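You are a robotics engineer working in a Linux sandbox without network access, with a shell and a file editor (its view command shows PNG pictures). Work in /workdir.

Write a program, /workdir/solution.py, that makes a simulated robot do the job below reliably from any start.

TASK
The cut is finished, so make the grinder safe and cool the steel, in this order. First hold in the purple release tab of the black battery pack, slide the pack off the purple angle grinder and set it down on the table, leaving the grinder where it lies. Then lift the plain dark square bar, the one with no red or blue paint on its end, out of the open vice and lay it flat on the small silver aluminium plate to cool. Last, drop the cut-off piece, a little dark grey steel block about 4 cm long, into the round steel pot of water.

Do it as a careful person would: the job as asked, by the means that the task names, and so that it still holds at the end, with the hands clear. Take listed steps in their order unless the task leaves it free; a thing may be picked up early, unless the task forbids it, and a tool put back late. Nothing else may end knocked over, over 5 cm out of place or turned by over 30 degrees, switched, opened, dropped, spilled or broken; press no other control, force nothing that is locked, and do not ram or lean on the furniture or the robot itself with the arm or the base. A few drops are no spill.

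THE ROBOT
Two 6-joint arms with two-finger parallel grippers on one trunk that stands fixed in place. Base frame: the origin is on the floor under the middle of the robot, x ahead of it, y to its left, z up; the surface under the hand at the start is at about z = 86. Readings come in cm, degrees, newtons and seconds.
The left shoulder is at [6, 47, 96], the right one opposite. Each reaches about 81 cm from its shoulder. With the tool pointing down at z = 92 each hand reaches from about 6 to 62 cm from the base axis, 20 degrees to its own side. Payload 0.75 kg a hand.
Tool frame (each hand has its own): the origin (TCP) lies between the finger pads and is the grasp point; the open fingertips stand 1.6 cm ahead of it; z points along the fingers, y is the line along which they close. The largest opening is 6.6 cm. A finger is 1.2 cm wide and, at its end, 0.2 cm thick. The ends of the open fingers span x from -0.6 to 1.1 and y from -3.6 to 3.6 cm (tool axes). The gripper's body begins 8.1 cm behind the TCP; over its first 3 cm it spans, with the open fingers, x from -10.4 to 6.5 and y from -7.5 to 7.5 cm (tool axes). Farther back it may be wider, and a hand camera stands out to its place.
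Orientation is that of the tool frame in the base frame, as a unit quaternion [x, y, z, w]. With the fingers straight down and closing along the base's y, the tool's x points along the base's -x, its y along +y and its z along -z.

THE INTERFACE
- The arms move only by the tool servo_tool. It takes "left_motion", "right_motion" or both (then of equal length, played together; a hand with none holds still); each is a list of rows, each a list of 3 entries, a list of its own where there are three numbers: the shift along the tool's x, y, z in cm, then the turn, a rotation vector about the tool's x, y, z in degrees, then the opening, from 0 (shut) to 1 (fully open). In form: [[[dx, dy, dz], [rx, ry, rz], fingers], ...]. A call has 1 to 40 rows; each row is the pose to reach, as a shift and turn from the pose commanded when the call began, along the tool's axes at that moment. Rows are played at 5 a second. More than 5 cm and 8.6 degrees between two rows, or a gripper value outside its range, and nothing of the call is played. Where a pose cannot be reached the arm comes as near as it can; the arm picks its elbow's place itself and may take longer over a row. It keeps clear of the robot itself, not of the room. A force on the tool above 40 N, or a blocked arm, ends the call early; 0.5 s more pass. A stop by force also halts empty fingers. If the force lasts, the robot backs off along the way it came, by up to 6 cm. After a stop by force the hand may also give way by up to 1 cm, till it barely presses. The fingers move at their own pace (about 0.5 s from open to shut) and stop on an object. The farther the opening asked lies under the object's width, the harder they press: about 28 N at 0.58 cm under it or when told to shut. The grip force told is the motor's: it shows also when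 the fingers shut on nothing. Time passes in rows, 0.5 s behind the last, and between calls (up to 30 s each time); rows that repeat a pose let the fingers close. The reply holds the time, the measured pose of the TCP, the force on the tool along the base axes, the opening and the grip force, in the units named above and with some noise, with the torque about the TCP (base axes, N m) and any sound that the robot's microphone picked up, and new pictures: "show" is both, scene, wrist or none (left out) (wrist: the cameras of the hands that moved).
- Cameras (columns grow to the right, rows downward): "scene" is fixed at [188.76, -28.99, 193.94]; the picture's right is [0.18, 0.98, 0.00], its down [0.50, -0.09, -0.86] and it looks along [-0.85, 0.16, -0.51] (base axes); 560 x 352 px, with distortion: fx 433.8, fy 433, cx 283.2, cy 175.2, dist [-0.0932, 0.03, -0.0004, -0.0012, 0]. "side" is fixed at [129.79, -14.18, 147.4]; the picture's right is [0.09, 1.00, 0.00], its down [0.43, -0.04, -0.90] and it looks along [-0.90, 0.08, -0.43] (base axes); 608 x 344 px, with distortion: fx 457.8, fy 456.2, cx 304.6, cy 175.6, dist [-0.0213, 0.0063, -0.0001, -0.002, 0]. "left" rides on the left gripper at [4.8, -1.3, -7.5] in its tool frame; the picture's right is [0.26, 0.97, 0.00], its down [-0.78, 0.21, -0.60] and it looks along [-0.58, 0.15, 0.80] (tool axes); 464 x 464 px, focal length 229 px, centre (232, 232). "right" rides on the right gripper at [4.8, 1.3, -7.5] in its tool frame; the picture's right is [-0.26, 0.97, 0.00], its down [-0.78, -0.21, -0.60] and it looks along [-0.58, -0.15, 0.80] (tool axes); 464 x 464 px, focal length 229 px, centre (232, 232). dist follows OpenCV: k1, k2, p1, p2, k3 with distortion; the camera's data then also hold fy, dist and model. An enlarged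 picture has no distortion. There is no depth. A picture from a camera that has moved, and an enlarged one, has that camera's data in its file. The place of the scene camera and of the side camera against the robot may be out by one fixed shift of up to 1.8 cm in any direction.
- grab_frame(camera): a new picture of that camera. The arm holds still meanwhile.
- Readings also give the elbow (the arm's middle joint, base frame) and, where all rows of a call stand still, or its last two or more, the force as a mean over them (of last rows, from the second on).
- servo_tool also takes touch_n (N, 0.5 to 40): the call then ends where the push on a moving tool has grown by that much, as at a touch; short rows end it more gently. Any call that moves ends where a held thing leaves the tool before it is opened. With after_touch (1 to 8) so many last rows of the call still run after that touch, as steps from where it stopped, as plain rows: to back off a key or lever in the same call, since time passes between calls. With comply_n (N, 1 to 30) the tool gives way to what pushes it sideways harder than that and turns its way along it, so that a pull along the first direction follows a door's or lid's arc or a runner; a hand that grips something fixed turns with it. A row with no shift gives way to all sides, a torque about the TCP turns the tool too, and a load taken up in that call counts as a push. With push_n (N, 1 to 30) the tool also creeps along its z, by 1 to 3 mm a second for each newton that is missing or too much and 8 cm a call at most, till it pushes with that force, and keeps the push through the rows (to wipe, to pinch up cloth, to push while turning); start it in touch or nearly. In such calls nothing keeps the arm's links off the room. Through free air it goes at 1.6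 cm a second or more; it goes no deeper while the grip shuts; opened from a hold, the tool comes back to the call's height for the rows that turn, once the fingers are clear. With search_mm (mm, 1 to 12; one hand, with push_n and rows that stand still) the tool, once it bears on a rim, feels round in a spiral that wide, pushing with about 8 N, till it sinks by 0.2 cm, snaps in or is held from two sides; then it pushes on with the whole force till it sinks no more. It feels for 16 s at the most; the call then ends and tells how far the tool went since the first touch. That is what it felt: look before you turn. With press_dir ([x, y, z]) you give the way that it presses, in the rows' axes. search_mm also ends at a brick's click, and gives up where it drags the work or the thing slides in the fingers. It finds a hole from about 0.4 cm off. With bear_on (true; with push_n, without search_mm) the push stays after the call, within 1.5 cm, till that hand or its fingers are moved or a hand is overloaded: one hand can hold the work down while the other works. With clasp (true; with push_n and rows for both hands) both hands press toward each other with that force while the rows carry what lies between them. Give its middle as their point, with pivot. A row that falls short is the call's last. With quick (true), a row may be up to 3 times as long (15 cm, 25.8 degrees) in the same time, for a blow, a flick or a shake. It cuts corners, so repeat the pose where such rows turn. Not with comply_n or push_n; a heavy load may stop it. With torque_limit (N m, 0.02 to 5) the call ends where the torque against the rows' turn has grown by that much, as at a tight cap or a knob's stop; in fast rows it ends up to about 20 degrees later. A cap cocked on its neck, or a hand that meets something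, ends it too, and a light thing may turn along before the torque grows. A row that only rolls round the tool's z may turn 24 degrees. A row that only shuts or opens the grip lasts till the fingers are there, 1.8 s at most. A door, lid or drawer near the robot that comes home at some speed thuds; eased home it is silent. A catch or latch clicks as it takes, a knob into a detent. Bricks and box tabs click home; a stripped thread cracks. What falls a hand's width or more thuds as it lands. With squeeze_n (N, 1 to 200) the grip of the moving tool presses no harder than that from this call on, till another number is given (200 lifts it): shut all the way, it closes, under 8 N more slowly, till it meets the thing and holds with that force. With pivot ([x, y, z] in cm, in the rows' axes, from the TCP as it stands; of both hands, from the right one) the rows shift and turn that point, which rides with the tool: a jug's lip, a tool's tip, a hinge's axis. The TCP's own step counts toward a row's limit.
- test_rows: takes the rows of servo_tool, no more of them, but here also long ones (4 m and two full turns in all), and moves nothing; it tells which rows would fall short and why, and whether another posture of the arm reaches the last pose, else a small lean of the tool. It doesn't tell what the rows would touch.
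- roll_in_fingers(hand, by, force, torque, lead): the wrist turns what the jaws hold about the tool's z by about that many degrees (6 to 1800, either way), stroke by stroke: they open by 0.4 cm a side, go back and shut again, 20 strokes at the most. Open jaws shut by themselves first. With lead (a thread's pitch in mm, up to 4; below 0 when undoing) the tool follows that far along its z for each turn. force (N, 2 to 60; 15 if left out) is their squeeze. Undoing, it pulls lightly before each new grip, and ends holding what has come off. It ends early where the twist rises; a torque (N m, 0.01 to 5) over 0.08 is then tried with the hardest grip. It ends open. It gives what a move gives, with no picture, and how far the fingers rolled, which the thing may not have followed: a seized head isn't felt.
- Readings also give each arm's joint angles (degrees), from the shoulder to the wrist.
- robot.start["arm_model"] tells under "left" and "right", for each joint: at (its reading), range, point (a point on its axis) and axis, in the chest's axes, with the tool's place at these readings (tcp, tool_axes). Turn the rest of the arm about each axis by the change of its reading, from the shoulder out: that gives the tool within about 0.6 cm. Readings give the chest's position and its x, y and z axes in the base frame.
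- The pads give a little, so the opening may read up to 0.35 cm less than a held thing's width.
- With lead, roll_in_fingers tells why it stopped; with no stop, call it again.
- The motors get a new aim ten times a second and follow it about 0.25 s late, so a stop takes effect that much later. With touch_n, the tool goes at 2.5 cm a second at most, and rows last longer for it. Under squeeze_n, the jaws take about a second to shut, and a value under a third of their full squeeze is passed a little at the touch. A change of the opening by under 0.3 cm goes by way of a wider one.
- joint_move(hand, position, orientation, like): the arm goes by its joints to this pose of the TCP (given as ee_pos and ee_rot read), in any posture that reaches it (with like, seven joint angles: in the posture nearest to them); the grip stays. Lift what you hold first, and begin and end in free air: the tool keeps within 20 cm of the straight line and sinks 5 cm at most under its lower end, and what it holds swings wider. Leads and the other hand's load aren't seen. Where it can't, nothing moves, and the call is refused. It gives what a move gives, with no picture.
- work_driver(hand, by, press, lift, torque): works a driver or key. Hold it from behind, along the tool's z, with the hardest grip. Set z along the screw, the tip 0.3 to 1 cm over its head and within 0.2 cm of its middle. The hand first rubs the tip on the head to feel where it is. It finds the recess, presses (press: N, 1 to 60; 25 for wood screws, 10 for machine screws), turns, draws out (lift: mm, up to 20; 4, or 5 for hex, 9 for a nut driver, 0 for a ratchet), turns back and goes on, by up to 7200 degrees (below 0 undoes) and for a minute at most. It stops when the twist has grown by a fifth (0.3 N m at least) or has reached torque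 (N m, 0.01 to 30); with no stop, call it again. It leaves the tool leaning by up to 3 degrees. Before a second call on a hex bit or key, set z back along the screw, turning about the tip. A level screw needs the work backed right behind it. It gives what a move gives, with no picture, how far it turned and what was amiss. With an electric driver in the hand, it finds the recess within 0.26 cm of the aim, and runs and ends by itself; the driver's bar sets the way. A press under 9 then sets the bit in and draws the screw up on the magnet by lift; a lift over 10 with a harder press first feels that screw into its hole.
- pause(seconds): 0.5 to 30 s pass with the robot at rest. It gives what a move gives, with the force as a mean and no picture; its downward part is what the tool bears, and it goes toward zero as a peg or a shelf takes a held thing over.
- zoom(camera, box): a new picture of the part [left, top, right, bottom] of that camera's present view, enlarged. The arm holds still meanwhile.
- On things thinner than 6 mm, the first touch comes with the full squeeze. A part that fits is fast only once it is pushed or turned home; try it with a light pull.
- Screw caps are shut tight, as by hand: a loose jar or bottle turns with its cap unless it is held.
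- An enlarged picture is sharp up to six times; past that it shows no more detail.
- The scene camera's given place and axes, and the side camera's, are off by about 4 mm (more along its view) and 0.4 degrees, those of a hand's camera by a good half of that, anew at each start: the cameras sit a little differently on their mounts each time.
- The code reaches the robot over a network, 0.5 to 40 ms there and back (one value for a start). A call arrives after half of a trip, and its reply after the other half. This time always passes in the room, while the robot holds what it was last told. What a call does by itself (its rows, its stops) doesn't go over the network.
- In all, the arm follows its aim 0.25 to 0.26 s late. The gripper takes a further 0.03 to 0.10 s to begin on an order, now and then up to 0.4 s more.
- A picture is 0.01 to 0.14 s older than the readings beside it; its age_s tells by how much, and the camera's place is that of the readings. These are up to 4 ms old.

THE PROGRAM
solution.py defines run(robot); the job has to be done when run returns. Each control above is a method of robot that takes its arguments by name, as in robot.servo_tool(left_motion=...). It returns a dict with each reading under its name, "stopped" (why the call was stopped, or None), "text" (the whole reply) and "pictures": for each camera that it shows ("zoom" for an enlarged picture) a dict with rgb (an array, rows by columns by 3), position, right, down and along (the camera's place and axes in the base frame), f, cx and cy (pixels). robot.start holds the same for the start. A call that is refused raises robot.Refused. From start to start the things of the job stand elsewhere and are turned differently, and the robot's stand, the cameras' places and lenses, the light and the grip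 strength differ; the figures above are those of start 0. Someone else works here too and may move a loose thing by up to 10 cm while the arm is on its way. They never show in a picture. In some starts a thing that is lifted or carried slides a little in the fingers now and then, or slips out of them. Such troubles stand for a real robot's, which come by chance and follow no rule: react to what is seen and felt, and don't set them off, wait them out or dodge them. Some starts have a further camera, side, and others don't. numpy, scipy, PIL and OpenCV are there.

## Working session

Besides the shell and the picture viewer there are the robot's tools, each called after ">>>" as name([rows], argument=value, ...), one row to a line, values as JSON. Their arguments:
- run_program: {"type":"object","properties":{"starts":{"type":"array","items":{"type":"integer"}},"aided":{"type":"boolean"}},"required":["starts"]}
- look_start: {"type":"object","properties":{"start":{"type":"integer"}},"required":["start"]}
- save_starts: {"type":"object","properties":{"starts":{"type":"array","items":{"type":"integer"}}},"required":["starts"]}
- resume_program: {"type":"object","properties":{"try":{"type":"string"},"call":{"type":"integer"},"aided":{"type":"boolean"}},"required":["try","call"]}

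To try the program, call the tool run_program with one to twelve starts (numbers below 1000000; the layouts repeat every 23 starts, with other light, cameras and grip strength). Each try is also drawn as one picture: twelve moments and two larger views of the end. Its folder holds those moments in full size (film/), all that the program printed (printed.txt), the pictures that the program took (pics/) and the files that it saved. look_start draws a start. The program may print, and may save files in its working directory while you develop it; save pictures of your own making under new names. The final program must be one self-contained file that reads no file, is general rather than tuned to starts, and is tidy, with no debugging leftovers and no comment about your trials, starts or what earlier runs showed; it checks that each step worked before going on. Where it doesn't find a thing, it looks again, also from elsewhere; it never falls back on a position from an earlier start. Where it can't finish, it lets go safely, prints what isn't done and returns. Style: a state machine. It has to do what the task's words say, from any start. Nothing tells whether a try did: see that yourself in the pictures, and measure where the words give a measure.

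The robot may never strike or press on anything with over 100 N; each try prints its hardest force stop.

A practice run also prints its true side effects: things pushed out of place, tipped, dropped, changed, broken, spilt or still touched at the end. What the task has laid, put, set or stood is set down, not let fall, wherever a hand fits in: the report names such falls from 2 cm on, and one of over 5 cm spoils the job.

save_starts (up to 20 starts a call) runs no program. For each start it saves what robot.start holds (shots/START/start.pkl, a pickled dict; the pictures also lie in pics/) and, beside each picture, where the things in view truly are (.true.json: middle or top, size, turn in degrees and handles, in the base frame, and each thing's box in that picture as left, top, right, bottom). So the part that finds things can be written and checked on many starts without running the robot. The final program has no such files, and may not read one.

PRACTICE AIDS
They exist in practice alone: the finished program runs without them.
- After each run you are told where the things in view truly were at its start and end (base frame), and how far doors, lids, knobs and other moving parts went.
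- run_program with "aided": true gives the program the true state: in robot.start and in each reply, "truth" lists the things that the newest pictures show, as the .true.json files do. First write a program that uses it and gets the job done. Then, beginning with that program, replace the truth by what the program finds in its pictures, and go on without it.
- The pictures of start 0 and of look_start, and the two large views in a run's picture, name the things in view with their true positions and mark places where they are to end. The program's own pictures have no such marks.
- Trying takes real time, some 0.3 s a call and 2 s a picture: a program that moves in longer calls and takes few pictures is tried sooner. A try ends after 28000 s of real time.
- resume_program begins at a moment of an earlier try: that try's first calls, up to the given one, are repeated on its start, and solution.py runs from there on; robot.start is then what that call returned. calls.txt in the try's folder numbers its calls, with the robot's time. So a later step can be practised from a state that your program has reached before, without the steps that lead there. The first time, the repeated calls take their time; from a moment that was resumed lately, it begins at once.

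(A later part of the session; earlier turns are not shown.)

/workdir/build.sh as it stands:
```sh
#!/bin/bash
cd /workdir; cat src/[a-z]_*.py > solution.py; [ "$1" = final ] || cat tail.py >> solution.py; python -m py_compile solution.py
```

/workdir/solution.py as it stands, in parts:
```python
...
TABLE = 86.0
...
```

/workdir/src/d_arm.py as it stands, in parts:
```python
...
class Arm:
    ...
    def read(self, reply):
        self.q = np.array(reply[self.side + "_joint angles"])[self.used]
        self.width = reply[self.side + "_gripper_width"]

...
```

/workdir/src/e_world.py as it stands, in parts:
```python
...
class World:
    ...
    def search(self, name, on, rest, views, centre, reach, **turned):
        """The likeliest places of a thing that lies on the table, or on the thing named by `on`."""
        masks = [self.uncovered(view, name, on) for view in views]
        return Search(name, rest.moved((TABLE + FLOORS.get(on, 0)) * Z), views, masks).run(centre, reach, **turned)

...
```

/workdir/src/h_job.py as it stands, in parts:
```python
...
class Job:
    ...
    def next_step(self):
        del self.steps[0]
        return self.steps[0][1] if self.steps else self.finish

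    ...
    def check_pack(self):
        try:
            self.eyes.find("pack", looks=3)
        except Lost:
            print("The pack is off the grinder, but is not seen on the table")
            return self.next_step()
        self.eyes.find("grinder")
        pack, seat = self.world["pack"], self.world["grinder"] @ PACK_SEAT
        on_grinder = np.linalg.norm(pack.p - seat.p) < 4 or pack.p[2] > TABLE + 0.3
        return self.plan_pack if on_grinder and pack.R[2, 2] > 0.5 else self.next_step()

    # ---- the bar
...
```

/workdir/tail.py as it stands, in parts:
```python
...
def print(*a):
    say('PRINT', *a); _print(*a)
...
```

View /workdir/runs/071_start235/film.png

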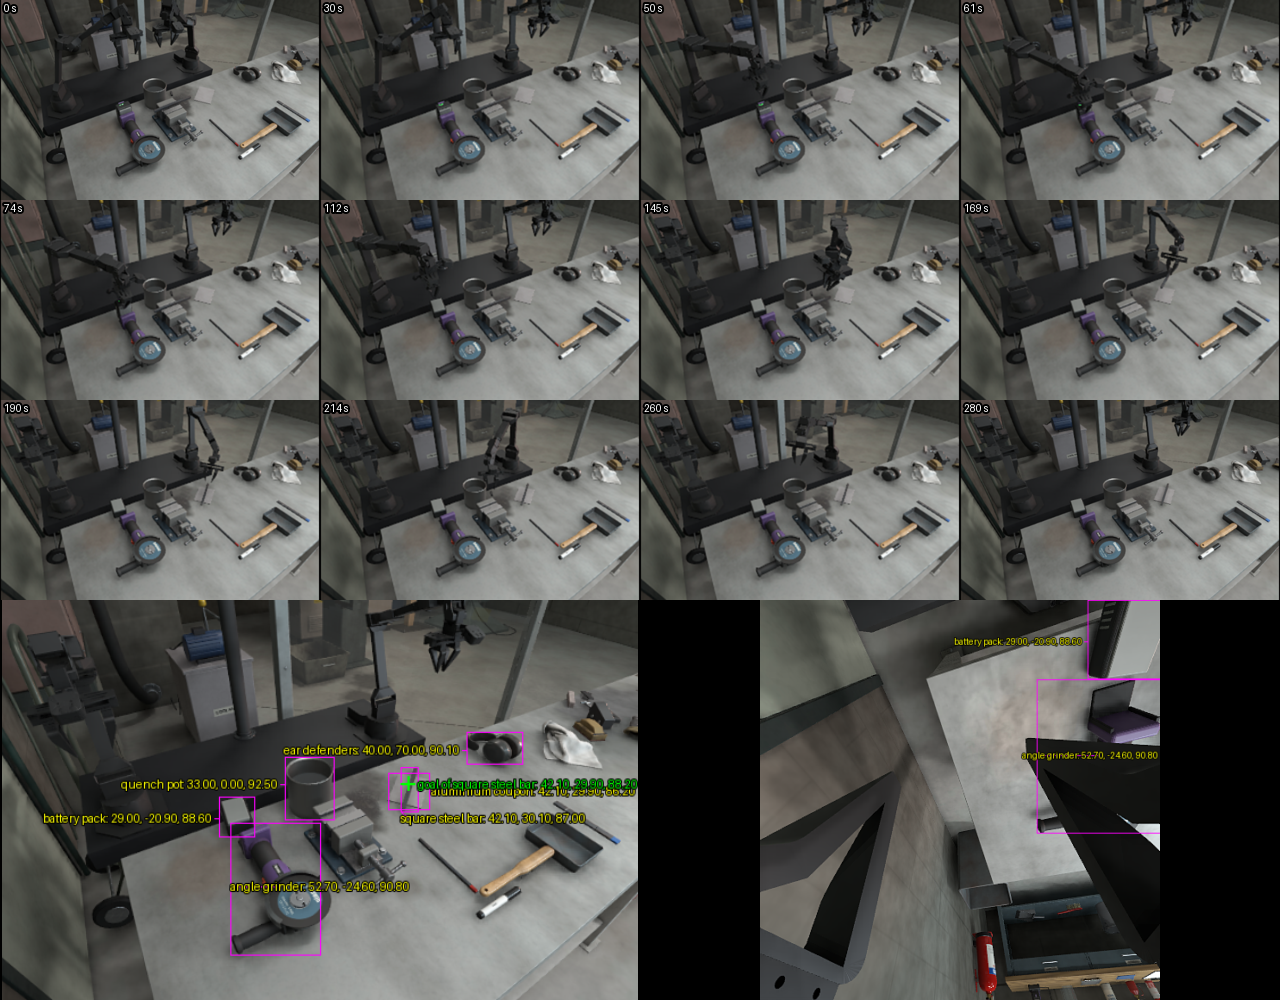

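```bash
cd /workdir && python - <<'E'
import glob,re,collections,os
by=collections.OrderedDict()
for d in sorted(glob.glob('runs/0[3-7]*')):
    n=d.split('/')[1][:3]
    try: t=open(d+'/printed.txt').read()
    except: t=''
    ev=[(l.split(':')[0],(re.search(r'row (\d+)',l) or [0,'-'])[1]) for l in t.split('\n') if 'left the' in l]
    by.setdefault(n,[]).append((d.split('start')[1],ev))
for n,v in by.items():
    print(n,len(v),' '.join(f"{s}:{','.join(a+'@'+b for a,b in e)}" for s,e in v if e))
E
diff <(sed -n '/def grip_pack/,/def check_pack/p' src_bak_043/h_job.py) <(sed -n '/def grip_pack/,/def check_pack/p' src/h_job.py); grep -n "on_pack(heading" src_bak_043/h_job.py
```

```text
030 2 44:grip_piece@6
031 8 49:drop_piece@9
032 6 
033 4 
034 2 
035 10 
036 4 
037 5 
038 6 2:slide_pack@16
039 4 
040 2 
041 12 100:set_pack@9,grip_piece@6 102:grip_piece@9 111:grip_piece@6,grip_piece@6
042 10 
043 10 
044 10 218:grip_piece@-,grip_piece@- 219:grip_piece@-
045 2 219:grip_piece@6,grip_piece@6,grip_piece@6
046 8 218:grip_piece@9
047 3 
048 2 
049 1 
050 1 
051 6 
052 3 
053 3 
054 3 
055 1 
056 4 221:slide_pack@12
057 6 
058 3 
059 10 228:slide_pack@8 229:grip_piece@- 231:slide_pack@7
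060 1 
061 1 
062 1 
063 1 
064 1 232:slide_pack@14
065 1 
066 1 
067 1 
068 1 232:slide_pack@10
069 10 307:slide_pack@11,drop_piece@14
070 8 310:drop_piece@8,grip_piece@6 313:slide_pack@9
071 10 234:grip_piece@9 235:slide_pack@8 240:grip_piece@6,grip_piece@6
14a15,17
>         felt = raised(self.grip.hold, (~seat)(arm.pose.p)[2] - self.grip.hold.p[2])
>         self.grip = self.grip._replace(hold=felt)
>         arm.line(raised(seat @ felt, -min(self.press, 1)), 0.3, free=False)
28,34c31,43
<         levers = [about(FULCRUM, (push, 0, -0.55), lean * Y) for push in (0.7, 1.3) for lean in range(0, 13, 3)]
<         while self.latched():
<             if not levers:
<                 self.resume = None
<                 raise Trouble("the pack does not come free")
<             self.grip.arm.line(self.refuge @ levers.pop(0) @ self.grip.hold, 0.5, free=False)
<         self.resume = self.slide_pack
---
>         arm, hold = self.grip.arm, self.grip.hold
>         for lean in (0, 3, 6, 9):
>             if self.latched():
>                 push = self.press * (0.8 + lean / 10)
>                 arm.line(self.refuge @ about(FULCRUM, (push, 0, -self.press), lean * Y) @ hold, 0.5, free=False)
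>         if self.latched():
>             self.press = self.FIRM
>             arm.line(self.refuge @ Pose((-0.7, 0, -0.3)) @ hold, 0.4, free=False)      # draws the grinder back
>             self.let_go(FLOORS["grinder"])
>             raise Trouble("the pack does not come free")
>         slid = Pose(((~self.refuge @ arm.pose @ ~hold)(FULCRUM) - FULCRUM) * X)
>         self.world.put("grinder", self.world["grinder"] @ slid, 0.4)
>         self.refuge, self.resume = self.refuge @ slid, self.slide_pack
37a47
>         """Lifts first and leans back after, as that would latch the pack again while it is on its seat."""
38a49
>         arm.line(raised(arm.pose, 1.8), 0.3)
3:def on_pack(heading, x, z, lean):
172:            grip = Grip(arm, on_pack(heading, -0.2, 8.05, 10), 5.5, WIDEST)
```

```bash
cd /workdir && python - <<'E'
p='src/h_job.py'; s=open(p).read()
old='''        on_grinder = np.linalg.norm(pack.p - seat.p) < 4 or pack.p[2] > TABLE + 0.3
        return self.plan_pack if on_grinder and pack.R[2, 2] > 0.5 else self.next_step()
'''
new='''        if pack.R[2, 2] <= 0.5:
            print("The pack is off the grinder, but has toppled instead of being set down; it is left lying")
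        elif np.linalg.norm(pack.p - seat.p) < 4 or pack.p[2] > TABLE + 0.3:
            return self.plan_pack
        return self.next_step()
'''
assert old in s
open(p,'w').write(s.replace(old,new))
E
./build.sh final && cp solution.py final_072.py && diff final_071.py solution.py; awk 'length>120' solution.py | wc -l; python -c "import solution; print(solution.run)"; sed -n 1,30p solution.py; md5sum solution.py
```

```text
1545,1546c1545,1549
<         on_grinder = np.linalg.norm(pack.p - seat.p) < 4 or pack.p[2] > TABLE + 0.3
<         return self.plan_pack if on_grinder and pack.R[2, 2] > 0.5 else self.next_step()
---
>         if pack.R[2, 2] <= 0.5:
>             print("The pack is off the grinder, but has toppled instead of being set down; it is left lying")
>         elif np.linalg.norm(pack.p - seat.p) < 4 or pack.p[2] > TABLE + 0.3:
>             return self.plan_pack
>         return self.next_step()
0
<function run at 0x7fafca768b80>
"""Takes the battery pack off the grinder, lays the plain bar on the plate and drops the cut-off piece into the pot.

Things are found by matching the edges of simple models to the pictures. The same fits correct the cameras' places
and the arms' joint readings, so that the hands go to true poses. `Job`, at the end, is the state machine.
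"""
from collections import Counter, namedtuple
from functools import lru_cache, partial
from itertools import islice, product
from operator import itemgetter

import cv2
import numpy as np
from scipy.spatial.transform import Rotation

# ---------------------------------------------------------------- geometry (cm, degrees)

X, Y, Z = np.eye(3)
DOWN = np.diag([-1.0, 1.0, -1.0])


def vec(*a):
    return np.array(a, float)


def unit(v):
    return v / (np.linalg.norm(v, axis=-1, keepdims=True) + 1e-12)


def rot(turn):
    x, y, z = np.radians(turn)
eba0c9a165bbbf23c759c6b7e4fb075c  solution.py
```

>>> run_program(starts=[243,244,245,246,247,248,249,250,251,252])

```text
start 243: the program ran to its end; ended at 375 s after 192 calls; force stops 0; side effects: none; picture: runs/072_start243/film.png
truly, at the start (base frame, cm): angle grinder middle [52.4, -24.7, 90.8], turned 0.0 degrees; square steel bar middle [47.6, 2.5, 95.1], turned 90.0 degrees; aluminium coupon middle [58.5, 34.2, 86.2], turned 68.0 degrees; steel sample middle [36.0, 9.5, 86.6], turned 161.0 degrees; quench pot middle [33.0, 0.0, 92.5], turned 90.0 degrees; battery release tab middle [35.5, -20.5, 96.2], turned to -0.0 degrees (shut 0.0, open 14.0); battery pack middle [38.3, -20.5, 92.1], turned 0.0 degrees; grinder switch middle [54.6, -23.9, 89.6], slid to 0.0 (shut 0.0, open 1.2); vice jaw middle [54.0, 0.0, 92.5], slid to 3.0 (shut 0.0, open 3.2); cut-off disc middle [65.4, -20.5, 94.3], turned to 0.0 degrees (shut 0.0, open 360.0)
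truly, at the end (base frame, cm): angle grinder middle [53.0, -24.5, 90.8], turned -1.0 degrees; square steel bar middle [58.4, 34.5, 87.0], turned -115.0 degrees; aluminium coupon middle [58.1, 34.5, 86.2], turned 65.0 degrees; steel sample middle [33.7, -1.3, 87.0], turned 28.0 degrees; quench pot middle [33.0, 0.0, 92.5], turned 90.0 degrees; battery release tab middle [33.8, -35.7, 95.3], turned to -0.0 degrees (shut 0.0, open 14.0); battery pack middle [36.5, -35.8, 91.2], turned -1.0 degrees; ear defenders middle [40.0, 70.0, 90.1], turned 90.0 degrees
truly, parts that move: battery release tab turns from 0 (shut) to 14 (open) degrees: -0 at the start, -0 to 14 on the way, -0 at the end; grinder switch slides from 0 (shut) to 12 (open) mm: 0 at the start, 0 to 0 on the way, 0 at the end; vice jaw slides from 0 (shut) to 32 (open) mm: 30 at the start, 30 to 30 on the way, 30 at the end; cut-off disc turns from 0 (shut) to 360 (open) degrees: 0 at the start, 0 to 0 on the way, 0 at the end; vice screw handle turns from 0 (shut) to 2880 (open) degrees: 2700 at the start, 2700 to 2700 on the way, 2700 at the end
slide_pack: the pack still hangs on the grinder

start 244: the program ran to its end; ended at 246 s after 127 calls; force stops 0; side effects: none; picture: runs/072_start244/film.png
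truly, at the start (base frame, cm): angle grinder middle [52.4, -24.7, 90.8], turned 0.0 degrees; square steel bar middle [47.6, 2.5, 95.1], turned 90.0 degrees; aluminium coupon middle [49.0, 19.1, 86.2], turned -37.0 degrees; steel sample middle [30.0, 9.9, 86.6], turned -120.0 degrees; quench pot middle [33.0, 0.0, 92.5], turned 90.0 degrees; battery release tab middle [35.5, -20.5, 96.2], turned to -0.0 degrees (shut 0.0, open 14.0); battery pack middle [38.3, -20.5, 92.1], turned 0.0 degrees; grinder switch middle [54.6, -23.9, 89.6], slid to 0.0 (shut 0.0, open 1.2); ear defenders middle [40.0, 70.0, 90.1], turned 90.0 degrees; vice jaw middle [54.0, 0.0, 92.5], slid to 3.0 (shut 0.0, open 3.2); cut-off disc middle [65.4, -20.5, 94.3], turned to 0.0 degrees (shut 0.0, open 360.0)
truly, at the end (base frame, cm): angle grinder middle [52.8, -24.6, 90.8], turned 0.0 degrees; square steel bar middle [49.0, 18.9, 87.0], turned 143.0 degrees; aluminium coupon middle [49.1, 19.0, 86.2], turned -37.0 degrees; steel sample middle [34.9, -3.1, 87.0], turned 126.0 degrees; quench pot middle [33.0, 0.0, 92.5], turned 90.0 degrees; battery release tab middle [36.6, -31.4, 95.3], turned to -0.0 degrees (shut 0.0, open 14.0); battery pack middle [39.4, -31.4, 91.2], turned 0.0 degrees; ear defenders middle [40.0, 70.0, 90.1], turned 90.0 degrees
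truly, parts that move: battery release tab turns from 0 (shut) to 14 (open) degrees: -0 at the start, -0 to 14 on the way, -0 at the end; grinder switch slides from 0 (shut) to 12 (open) mm: 0 at the start, 0 to 0 on the way, 0 at the end; vice jaw slides from 0 (shut) to 32 (open) mm: 30 at the start, 30 to 30 on the way, 30 at the end; cut-off disc turns from 0 (shut) to 360 (open) degrees: 0 at the start, 0 to 0 on the way, -0 at the end; vice screw handle turns from 0 (shut) to 2880 (open) degrees: 2700 at the start, 2700 to 2700 on the way, 2700 at the end

start 245: the program ran to its end; ended at 254 s after 127 calls; force stops 0; side effects: none; picture: runs/072_start245/film.png
truly, at the start (base frame, cm): angle grinder middle [52.4, -24.7, 90.8], turned 0.0 degrees; square steel bar middle [47.6, 2.5, 95.1], turned 90.0 degrees; aluminium coupon middle [60.9, 27.0, 86.2], turned 179.0 degrees; steel sample middle [43.8, 17.7, 86.6], turned -163.0 degrees; quench pot middle [33.0, 0.0, 92.5], turned 90.0 degrees; battery release tab middle [35.5, -20.5, 96.2], turned to -0.0 degrees (shut 0.0, open 14.0); battery pack middle [38.3, -20.5, 92.1], turned 0.0 degrees; vice jaw middle [54.0, 0.0, 92.5], slid to 3.0 (shut 0.0, open 3.2)
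truly, at the end (base frame, cm): angle grinder middle [52.9, -24.6, 90.8], turned 0.0 degrees; square steel bar middle [61.4, 27.0, 87.0], turned 179.0 degrees; aluminium coupon middle [61.1, 26.9, 86.2], turned 179.0 degrees; steel sample middle [32.6, -0.2, 87.0], turned 143.0 degrees; quench pot middle [33.0, 0.0, 92.5], turned 90.0 degrees; battery release tab middle [37.9, -33.1, 95.3], turned to -0.0 degrees (shut 0.0, open 14.0); battery pack middle [40.6, -33.1, 91.2], turned 0.0 degrees; ear defenders middle [40.0, 70.0, 90.1], turned 90.0 degrees
truly, parts that move: battery release tab turns from 0 (shut) to 14 (open) degrees: -0 at the start, -0 to 14 on the way, -0 at the end; vice jaw slides from 0 (shut) to 32 (open) mm: 30 at the start, 30 to 30 on the way, 30 at the end; grinder switch slides from 0 (shut) to 12 (open) mm: 0 at the start, 0 to 0 on the way, 0 at the end; cut-off disc turns from 0 (shut) to 360 (open) degrees: 0 at the start, 0 to 0 on the way, 0 at the end; vice screw handle turns from 0 (shut) to 2880 (open) degrees: 2700 at the start, 2700 to 2700 on the way, 2700 at the end

start 246: the program ran to its end; ended at 256 s after 124 calls; force stops 0; side effects: none; picture: runs/072_start246/film.png
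truly, at the start (base frame, cm): angle grinder middle [52.4, -19.7, 90.8], turned 0.0 degrees; square steel bar middle [47.6, 7.5, 95.1], turned 90.0 degrees; aluminium coupon middle [45.1, 37.1, 86.2], turned -103.0 degrees; steel sample middle [29.2, 22.2, 86.6], turned -120.0 degrees; quench pot middle [33.0, 5.0, 92.5], turned 90.0 degrees; battery release tab middle [35.5, -15.5, 96.2], turned to -0.0 degrees (shut 0.0, open 14.0); vice jaw middle [54.0, 5.0, 92.5], slid to 3.0 (shut 0.0, open 3.2); battery pack middle [38.3, -15.5, 92.1], turned 0.0 degrees
truly, at the end (base frame, cm): angle grinder middle [53.0, -19.5, 90.8], turned 0.0 degrees; square steel bar middle [44.8, 37.0, 87.0], turned 63.0 degrees; aluminium coupon middle [44.6, 37.3, 86.2], turned -101.0 degrees; steel sample middle [32.8, 5.1, 87.0], turned -154.0 degrees; quench pot middle [33.0, 5.0, 92.5], turned 90.0 degrees; battery release tab middle [33.6, -27.3, 95.3], turned to -0.0 degrees (shut 0.0, open 14.0); battery pack middle [36.4, -27.3, 91.2], turned 1.0 degrees; ear defenders middle [40.0, 75.0, 90.1], turned 90.0 degrees
truly, parts that move: battery release tab turns from 0 (shut) to 14 (open) degrees: -0 at the start, -0 to 14 on the way, -0 at the end; vice jaw slides from 0 (shut) to 32 (open) mm: 30 at the start, 30 to 30 on the way, 30 at the end; cut-off disc turns from 0 (shut) to 360 (open) degrees: 0 at the start, 0 to 0 on the way, -0 at the end; vice screw handle turns from 0 (shut) to 2880 (open) degrees: 2700 at the start, 2700 to 2700 on the way, 2700 at the end; grinder switch slides from 0 (shut) to 12 (open) mm: 0 at the start, 0 to 0 on the way, 0 at the end

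start 247: the program ran to its end; ended at 280 s after 141 calls; force stops 0; side effects: none; picture: runs/072_start247/film.png
truly, at the start (base frame, cm): angle grinder middle [52.4, -34.7, 90.8], turned 0.0 degrees; square steel bar middle [47.6, -7.5, 95.1], turned 90.0 degrees; aluminium coupon middle [43.4, 26.2, 86.2], turned -173.0 degrees; steel sample middle [35.3, 11.2, 86.6], turned 116.0 degrees; quench pot middle [33.0, -10.0, 92.5], turned 90.0 degrees; battery release tab middle [35.5, -30.5, 96.2], turned to -0.0 degrees (shut 0.0, open 14.0); battery pack middle [38.3, -30.5, 92.1], turned 0.0 degrees; ear defenders middle [40.0, 60.0, 90.1], turned 90.0 degrees; vice jaw middle [54.0, -10.0, 92.5], slid to 3.0 (shut 0.0, open 3.2); cut-off disc middle [65.4, -30.5, 94.3], turned to 0.0 degrees (shut 0.0, open 360.0)
truly, at the end (base frame, cm): angle grinder middle [52.7, -34.6, 90.8], turned 0.0 degrees; square steel bar middle [43.7, 26.5, 87.0], turned -176.0 degrees; aluminium coupon middle [43.7, 26.7, 86.2], turned -176.0 degrees; steel sample middle [33.4, -10.3, 87.0], turned 127.0 degrees; quench pot middle [33.0, -10.0, 92.5], turned 90.0 degrees; battery release tab middle [33.4, -42.5, 95.3], turned to -0.0 degrees (shut 0.0, open 14.0); battery pack middle [36.2, -42.5, 91.2], turned 0.0 degrees; ear defenders middle [40.0, 60.0, 90.1], turned 90.0 degrees
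truly, parts that move: battery release tab turns from 0 (shut) to 14 (open) degrees: -0 at the start, -0 to 14 on the way, -0 at the end; vice jaw slides from 0 (shut) to 32 (open) mm: 30 at the start, 30 to 30 on the way, 30 at the end; cut-off disc turns from 0 (shut) to 360 (open) degrees: 0 at the start, 0 to 0 on the way, -0 at the end; grinder switch slides from 0 (shut) to 12 (open) mm: 0 at the start, 0 to 0 on the way, 0 at the end; vice screw handle turns from 0 (shut) to 2880 (open) degrees: 2700 at the start, 2700 to 2700 on the way, 2700 at the end
grip_piece: the piece is no longer there

start 248: the program ran to its end; ended at 257 s after 126 calls; force stops 0; side effects: none; picture: runs/072_start248/film.png
truly, at the start (base frame, cm): angle grinder middle [52.4, -34.7, 90.8], turned 0.0 degrees; square steel bar middle [47.6, -7.5, 95.1], turned 90.0 degrees; aluminium coupon middle [49.4, 27.5, 86.2], turned -165.0 degrees; steel sample middle [34.0, 12.5, 86.6], turned -51.0 degrees; quench pot middle [33.0, -10.0, 92.5], turned 90.0 degrees; battery release tab middle [35.5, -30.5, 96.2], turned to -0.0 degrees (shut 0.0, open 14.0); battery pack middle [38.3, -30.5, 92.1], turned 0.0 degrees; ear defenders middle [40.0, 60.0, 90.1], turned 90.0 degrees; vice jaw middle [54.0, -10.0, 92.5], slid to 3.0 (shut 0.0, open 3.2)
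truly, at the end (base frame, cm): angle grinder middle [52.7, -34.6, 90.8], turned 0.0 degrees; square steel bar middle [49.7, 27.8, 87.0], turned -168.0 degrees; aluminium coupon middle [49.2, 28.0, 86.2], turned -167.0 degrees; steel sample middle [35.2, -11.9, 87.0], turned 18.0 degrees; quench pot middle [33.0, -10.0, 92.5], turned 90.0 degrees; battery release tab middle [36.0, -41.4, 95.3], turned to -0.0 degrees (shut 0.0, open 14.0); battery pack middle [38.8, -41.4, 91.2], turned -1.0 degrees; ear defenders middle [40.0, 60.0, 90.1], turned 90.0 degrees
truly, parts that move: battery release tab turns from 0 (shut) to 14 (open) degrees: -0 at the start, -0 to 14 on the way, -0 at the end; vice jaw slides from 0 (shut) to 32 (open) mm: 30 at the start, 30 to 30 on the way, 30 at the end; grinder switch slides from 0 (shut) to 12 (open) mm: 0 at the start, 0 to 0 on the way, 0 at the end; cut-off disc turns from 0 (shut) to 360 (open) degrees: 0 at the start, 0 to 0 on the way, 0 at the end; vice screw handle turns from 0 (shut) to 2880 (open) degrees: 2700 at the start, 2700 to 2700 on the way, 2700 at the end

start 249: the program ran to its end; ended at 324 s after 168 calls; force stops 0; side effects: none; picture: runs/072_start249/film.png
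truly, at the start (base frame, cm): angle grinder middle [57.4, -29.7, 90.8], turned 0.0 degrees; square steel bar middle [52.6, -2.5, 95.1], turned 90.0 degrees; aluminium coupon middle [59.6, 20.8, 86.2], turned 173.0 degrees; steel sample middle [49.1, 9.5, 86.6], turned -138.0 degrees; quench pot middle [38.0, -5.0, 92.5], turned 90.0 degrees; battery release tab middle [40.5, -25.5, 96.2], turned to -0.0 degrees (shut 0.0, open 14.0); battery pack middle [43.3, -25.5, 92.1], turned 0.0 degrees; ear defenders middle [45.0, 65.0, 90.1], turned 90.0 degrees; vice jaw middle [59.0, -5.0, 92.5], slid to 3.0 (shut 0.0, open 3.2)
truly, at the end (base frame, cm): angle grinder middle [57.9, -29.6, 90.8], turned 0.0 degrees; square steel bar middle [60.0, 21.0, 87.0], turned 172.0 degrees; aluminium coupon middle [59.8, 21.4, 86.2], turned 171.0 degrees; steel sample middle [39.4, -7.1, 87.0], turned -160.0 degrees; quench pot middle [38.0, -5.0, 92.5], turned 90.0 degrees; battery pack middle [43.6, -37.7, 91.2], turned 0.0 degrees; ear defenders middle [45.0, 65.0, 90.1], turned 90.0 degrees
truly, parts that move: battery release tab turns from 0 (shut) to 14 (open) degrees: -0 at the start, -0 to 14 on the way, -0 at the end; vice jaw slides from 0 (shut) to 32 (open) mm: 30 at the start, 30 to 30 on the way, 30 at the end; cut-off disc turns from 0 (shut) to 360 (open) degrees: 0 at the start, 0 to 0 on the way, 0 at the end; vice screw handle turns from 0 (shut) to 2880 (open) degrees: 2700 at the start, 2700 to 2700 on the way, 2700 at the end; grinder switch slides from 0 (shut) to 12 (open) mm: 0 at the start, 0 to 0 on the way, 0 at the end
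grip_piece: the piece is no longer there
grip_piece: stopped in row 6 (left hand): the held thing left the tool; the commanded pose is now the measured one
grip_piece: stopped in row 9 (left hand): the held thing left the tool; the commanded pose is now the measured one

start 250: the program ran to its end; ended at 253 s after 119 calls; force stops 0; side effects: none; picture: runs/072_start250/film.png
truly, at the start (base frame, cm): angle grinder middle [52.4, -19.7, 90.8], turned 0.0 degrees; square steel bar middle [47.6, 7.5, 95.1], turned 90.0 degrees; aluminium coupon middle [43.6, 31.0, 86.2], turned 127.0 degrees; steel sample middle [35.4, 15.7, 86.6], turned -70.0 degrees; quench pot middle [33.0, 5.0, 92.5], turned 90.0 degrees; battery release tab middle [35.5, -15.5, 96.2], turned to -0.0 degrees (shut 0.0, open 14.0); battery pack middle [38.3, -15.5, 92.1], turned 0.0 degrees; vice jaw middle [54.0, 5.0, 92.5], slid to 3.0 (shut 0.0, open 3.2); grinder switch middle [54.6, -18.9, 89.6], slid to 0.0 (shut 0.0, open 1.2)
truly, at the end (base frame, cm): angle grinder middle [52.6, -19.6, 90.8], turned 0.0 degrees; square steel bar middle [44.0, 30.9, 87.0], turned 128.0 degrees; aluminium coupon middle [43.7, 30.8, 86.2], turned 127.0 degrees; steel sample middle [34.5, 5.8, 87.0], turned -149.0 degrees; quench pot middle [33.0, 5.0, 92.5], turned 90.0 degrees; battery release tab middle [33.6, -27.2, 95.3], turned to -0.0 degrees (shut 0.0, open 14.0); battery pack middle [36.3, -27.2, 91.2], turned 0.0 degrees; ear defenders middle [40.0, 75.0, 90.1], turned 90.0 degrees
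truly, parts that move: battery release tab turns from 0 (shut) to 14 (open) degrees: -0 at the start, -0 to 14 on the way, -0 at the end; vice jaw slides from 0 (shut) to 32 (open) mm: 30 at the start, 30 to 30 on the way, 30 at the end; grinder switch slides from 0 (shut) to 12 (open) mm: 0 at the start, 0 to 0 on the way, 0 at the end; cut-off disc turns from 0 (shut) to 360 (open) degrees: 0 at the start, 0 to 0 on the way, -0 at the end; vice screw handle turns from 0 (shut) to 2880 (open) degrees: 2700 at the start, 2700 to 2700 on the way, 2700 at the end

start 251: the program ran to its end; ended at 283 s after 131 calls; force stops 0; side effects: none; picture: runs/072_start251/film.png
truly, at the start (base frame, cm): angle grinder middle [52.4, -34.7, 90.8], turned 0.0 degrees; square steel bar middle [47.6, -7.5, 95.1], turned 90.0 degrees; aluminium coupon middle [55.7, 25.1, 86.2], turned -6.0 degrees; steel sample middle [33.0, 0.0, 86.6], turned 162.0 degrees; quench pot middle [33.0, -10.0, 92.5], turned 90.0 degrees; battery release tab middle [35.5, -30.5, 96.2], turned to -0.0 degrees (shut 0.0, open 14.0); battery pack middle [38.3, -30.5, 92.1], turned 0.0 degrees; ear defenders middle [40.0, 60.0, 90.1], turned 90.0 degrees; vice jaw middle [54.0, -10.0, 92.5], slid to 3.0 (shut 0.0, open 3.2); cut-off disc middle [65.4, -30.5, 94.3], turned to 0.0 degrees (shut 0.0, open 360.0)
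truly, at the end (base frame, cm): angle grinder middle [52.9, -34.6, 90.8], turned 0.0 degrees; square steel bar middle [56.0, 25.1, 87.0], turned -172.0 degrees; aluminium coupon middle [55.9, 25.3, 86.2], turned -7.0 degrees; steel sample middle [32.1, -7.3, 87.0], turned 125.0 degrees; quench pot middle [33.0, -10.0, 92.5], turned 90.0 degrees; battery release tab middle [34.0, -44.3, 95.3], turned to -0.0 degrees (shut 0.0, open 14.0); battery pack middle [36.8, -44.4, 91.2], turned 0.0 degrees; ear defenders middle [40.0, 60.0, 90.1], turned 90.0 degrees
truly, parts that move: battery release tab turns from 0 (shut) to 14 (open) degrees: -0 at the start, -0 to 14 on the way, -0 at the end; vice jaw slides from 0 (shut) to 32 (open) mm: 30 at the start, 30 to 30 on the way, 30 at the end; cut-off disc turns from 0 (shut) to 360 (open) degrees: 0 at the start, 0 to 0 on the way, -0 at the end; vice screw handle turns from 0 (shut) to 2880 (open) degrees: 2700 at the start, 2700 to 2700 on the way, 2700 at the end; grinder switch slides from 0 (shut) to 12 (open) mm: 0 at the start, 0 to 0 on the way, 0 at the end

start 252: the program ran to its end; ended at 224 s after 118 calls; force stops 0; side effects: none; picture: runs/072_start252/film.png
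truly, at the start (base frame, cm): angle grinder middle [52.4, -24.7, 90.8], turned 0.0 degrees; square steel bar middle [47.6, 2.5, 95.1], turned 90.0 degrees; aluminium coupon middle [60.1, 31.0, 86.2], turned 118.0 degrees; steel sample middle [32.6, 18.2, 86.6], turned -165.0 degrees; quench pot middle [33.0, 0.0, 92.5], turned 90.0 degrees; ear defenders middle [40.0, 70.0, 90.1], turned 90.0 degrees
truly, at the end (base frame, cm): angle grinder middle [52.7, -24.6, 90.8], turned 0.0 degrees; square steel bar middle [60.2, 30.9, 87.0], turned 119.0 degrees; aluminium coupon middle [60.4, 31.0, 86.2], turned 117.0 degrees; steel sample middle [33.3, -0.2, 87.0], turned 151.0 degrees; quench pot middle [33.0, 0.0, 92.5], turned 90.0 degrees; battery release tab middle [34.0, -33.3, 95.3], turned to -0.0 degrees (shut 0.0, open 14.0); battery pack middle [36.8, -33.3, 91.2], turned 0.0 degrees; ear defenders middle [40.0, 70.0, 90.1], turned 90.0 degrees
truly, parts that move: cut-off disc turns from 0 (shut) to 360 (open) degrees: 0 at the start, 0 to 0 on the way, -0 at the end; vice jaw slides from 0 (shut) to 32 (open) mm: 30 at the start, 30 to 30 on the way, 30 at the end; vice screw handle turns from 0 (shut) to 2880 (open) degrees: 2700 at the start, 2700 to 2700 on the way, 2700 at the end; battery release tab turns from 0 (shut) to 14 (open) degrees: -0 at the start, -0 to 14 on the way, -0 at the end; grinder switch slides from 0 (shut) to 12 (open) mm: 0 at the start, 0 to 0 on the way, 0 at the end
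```

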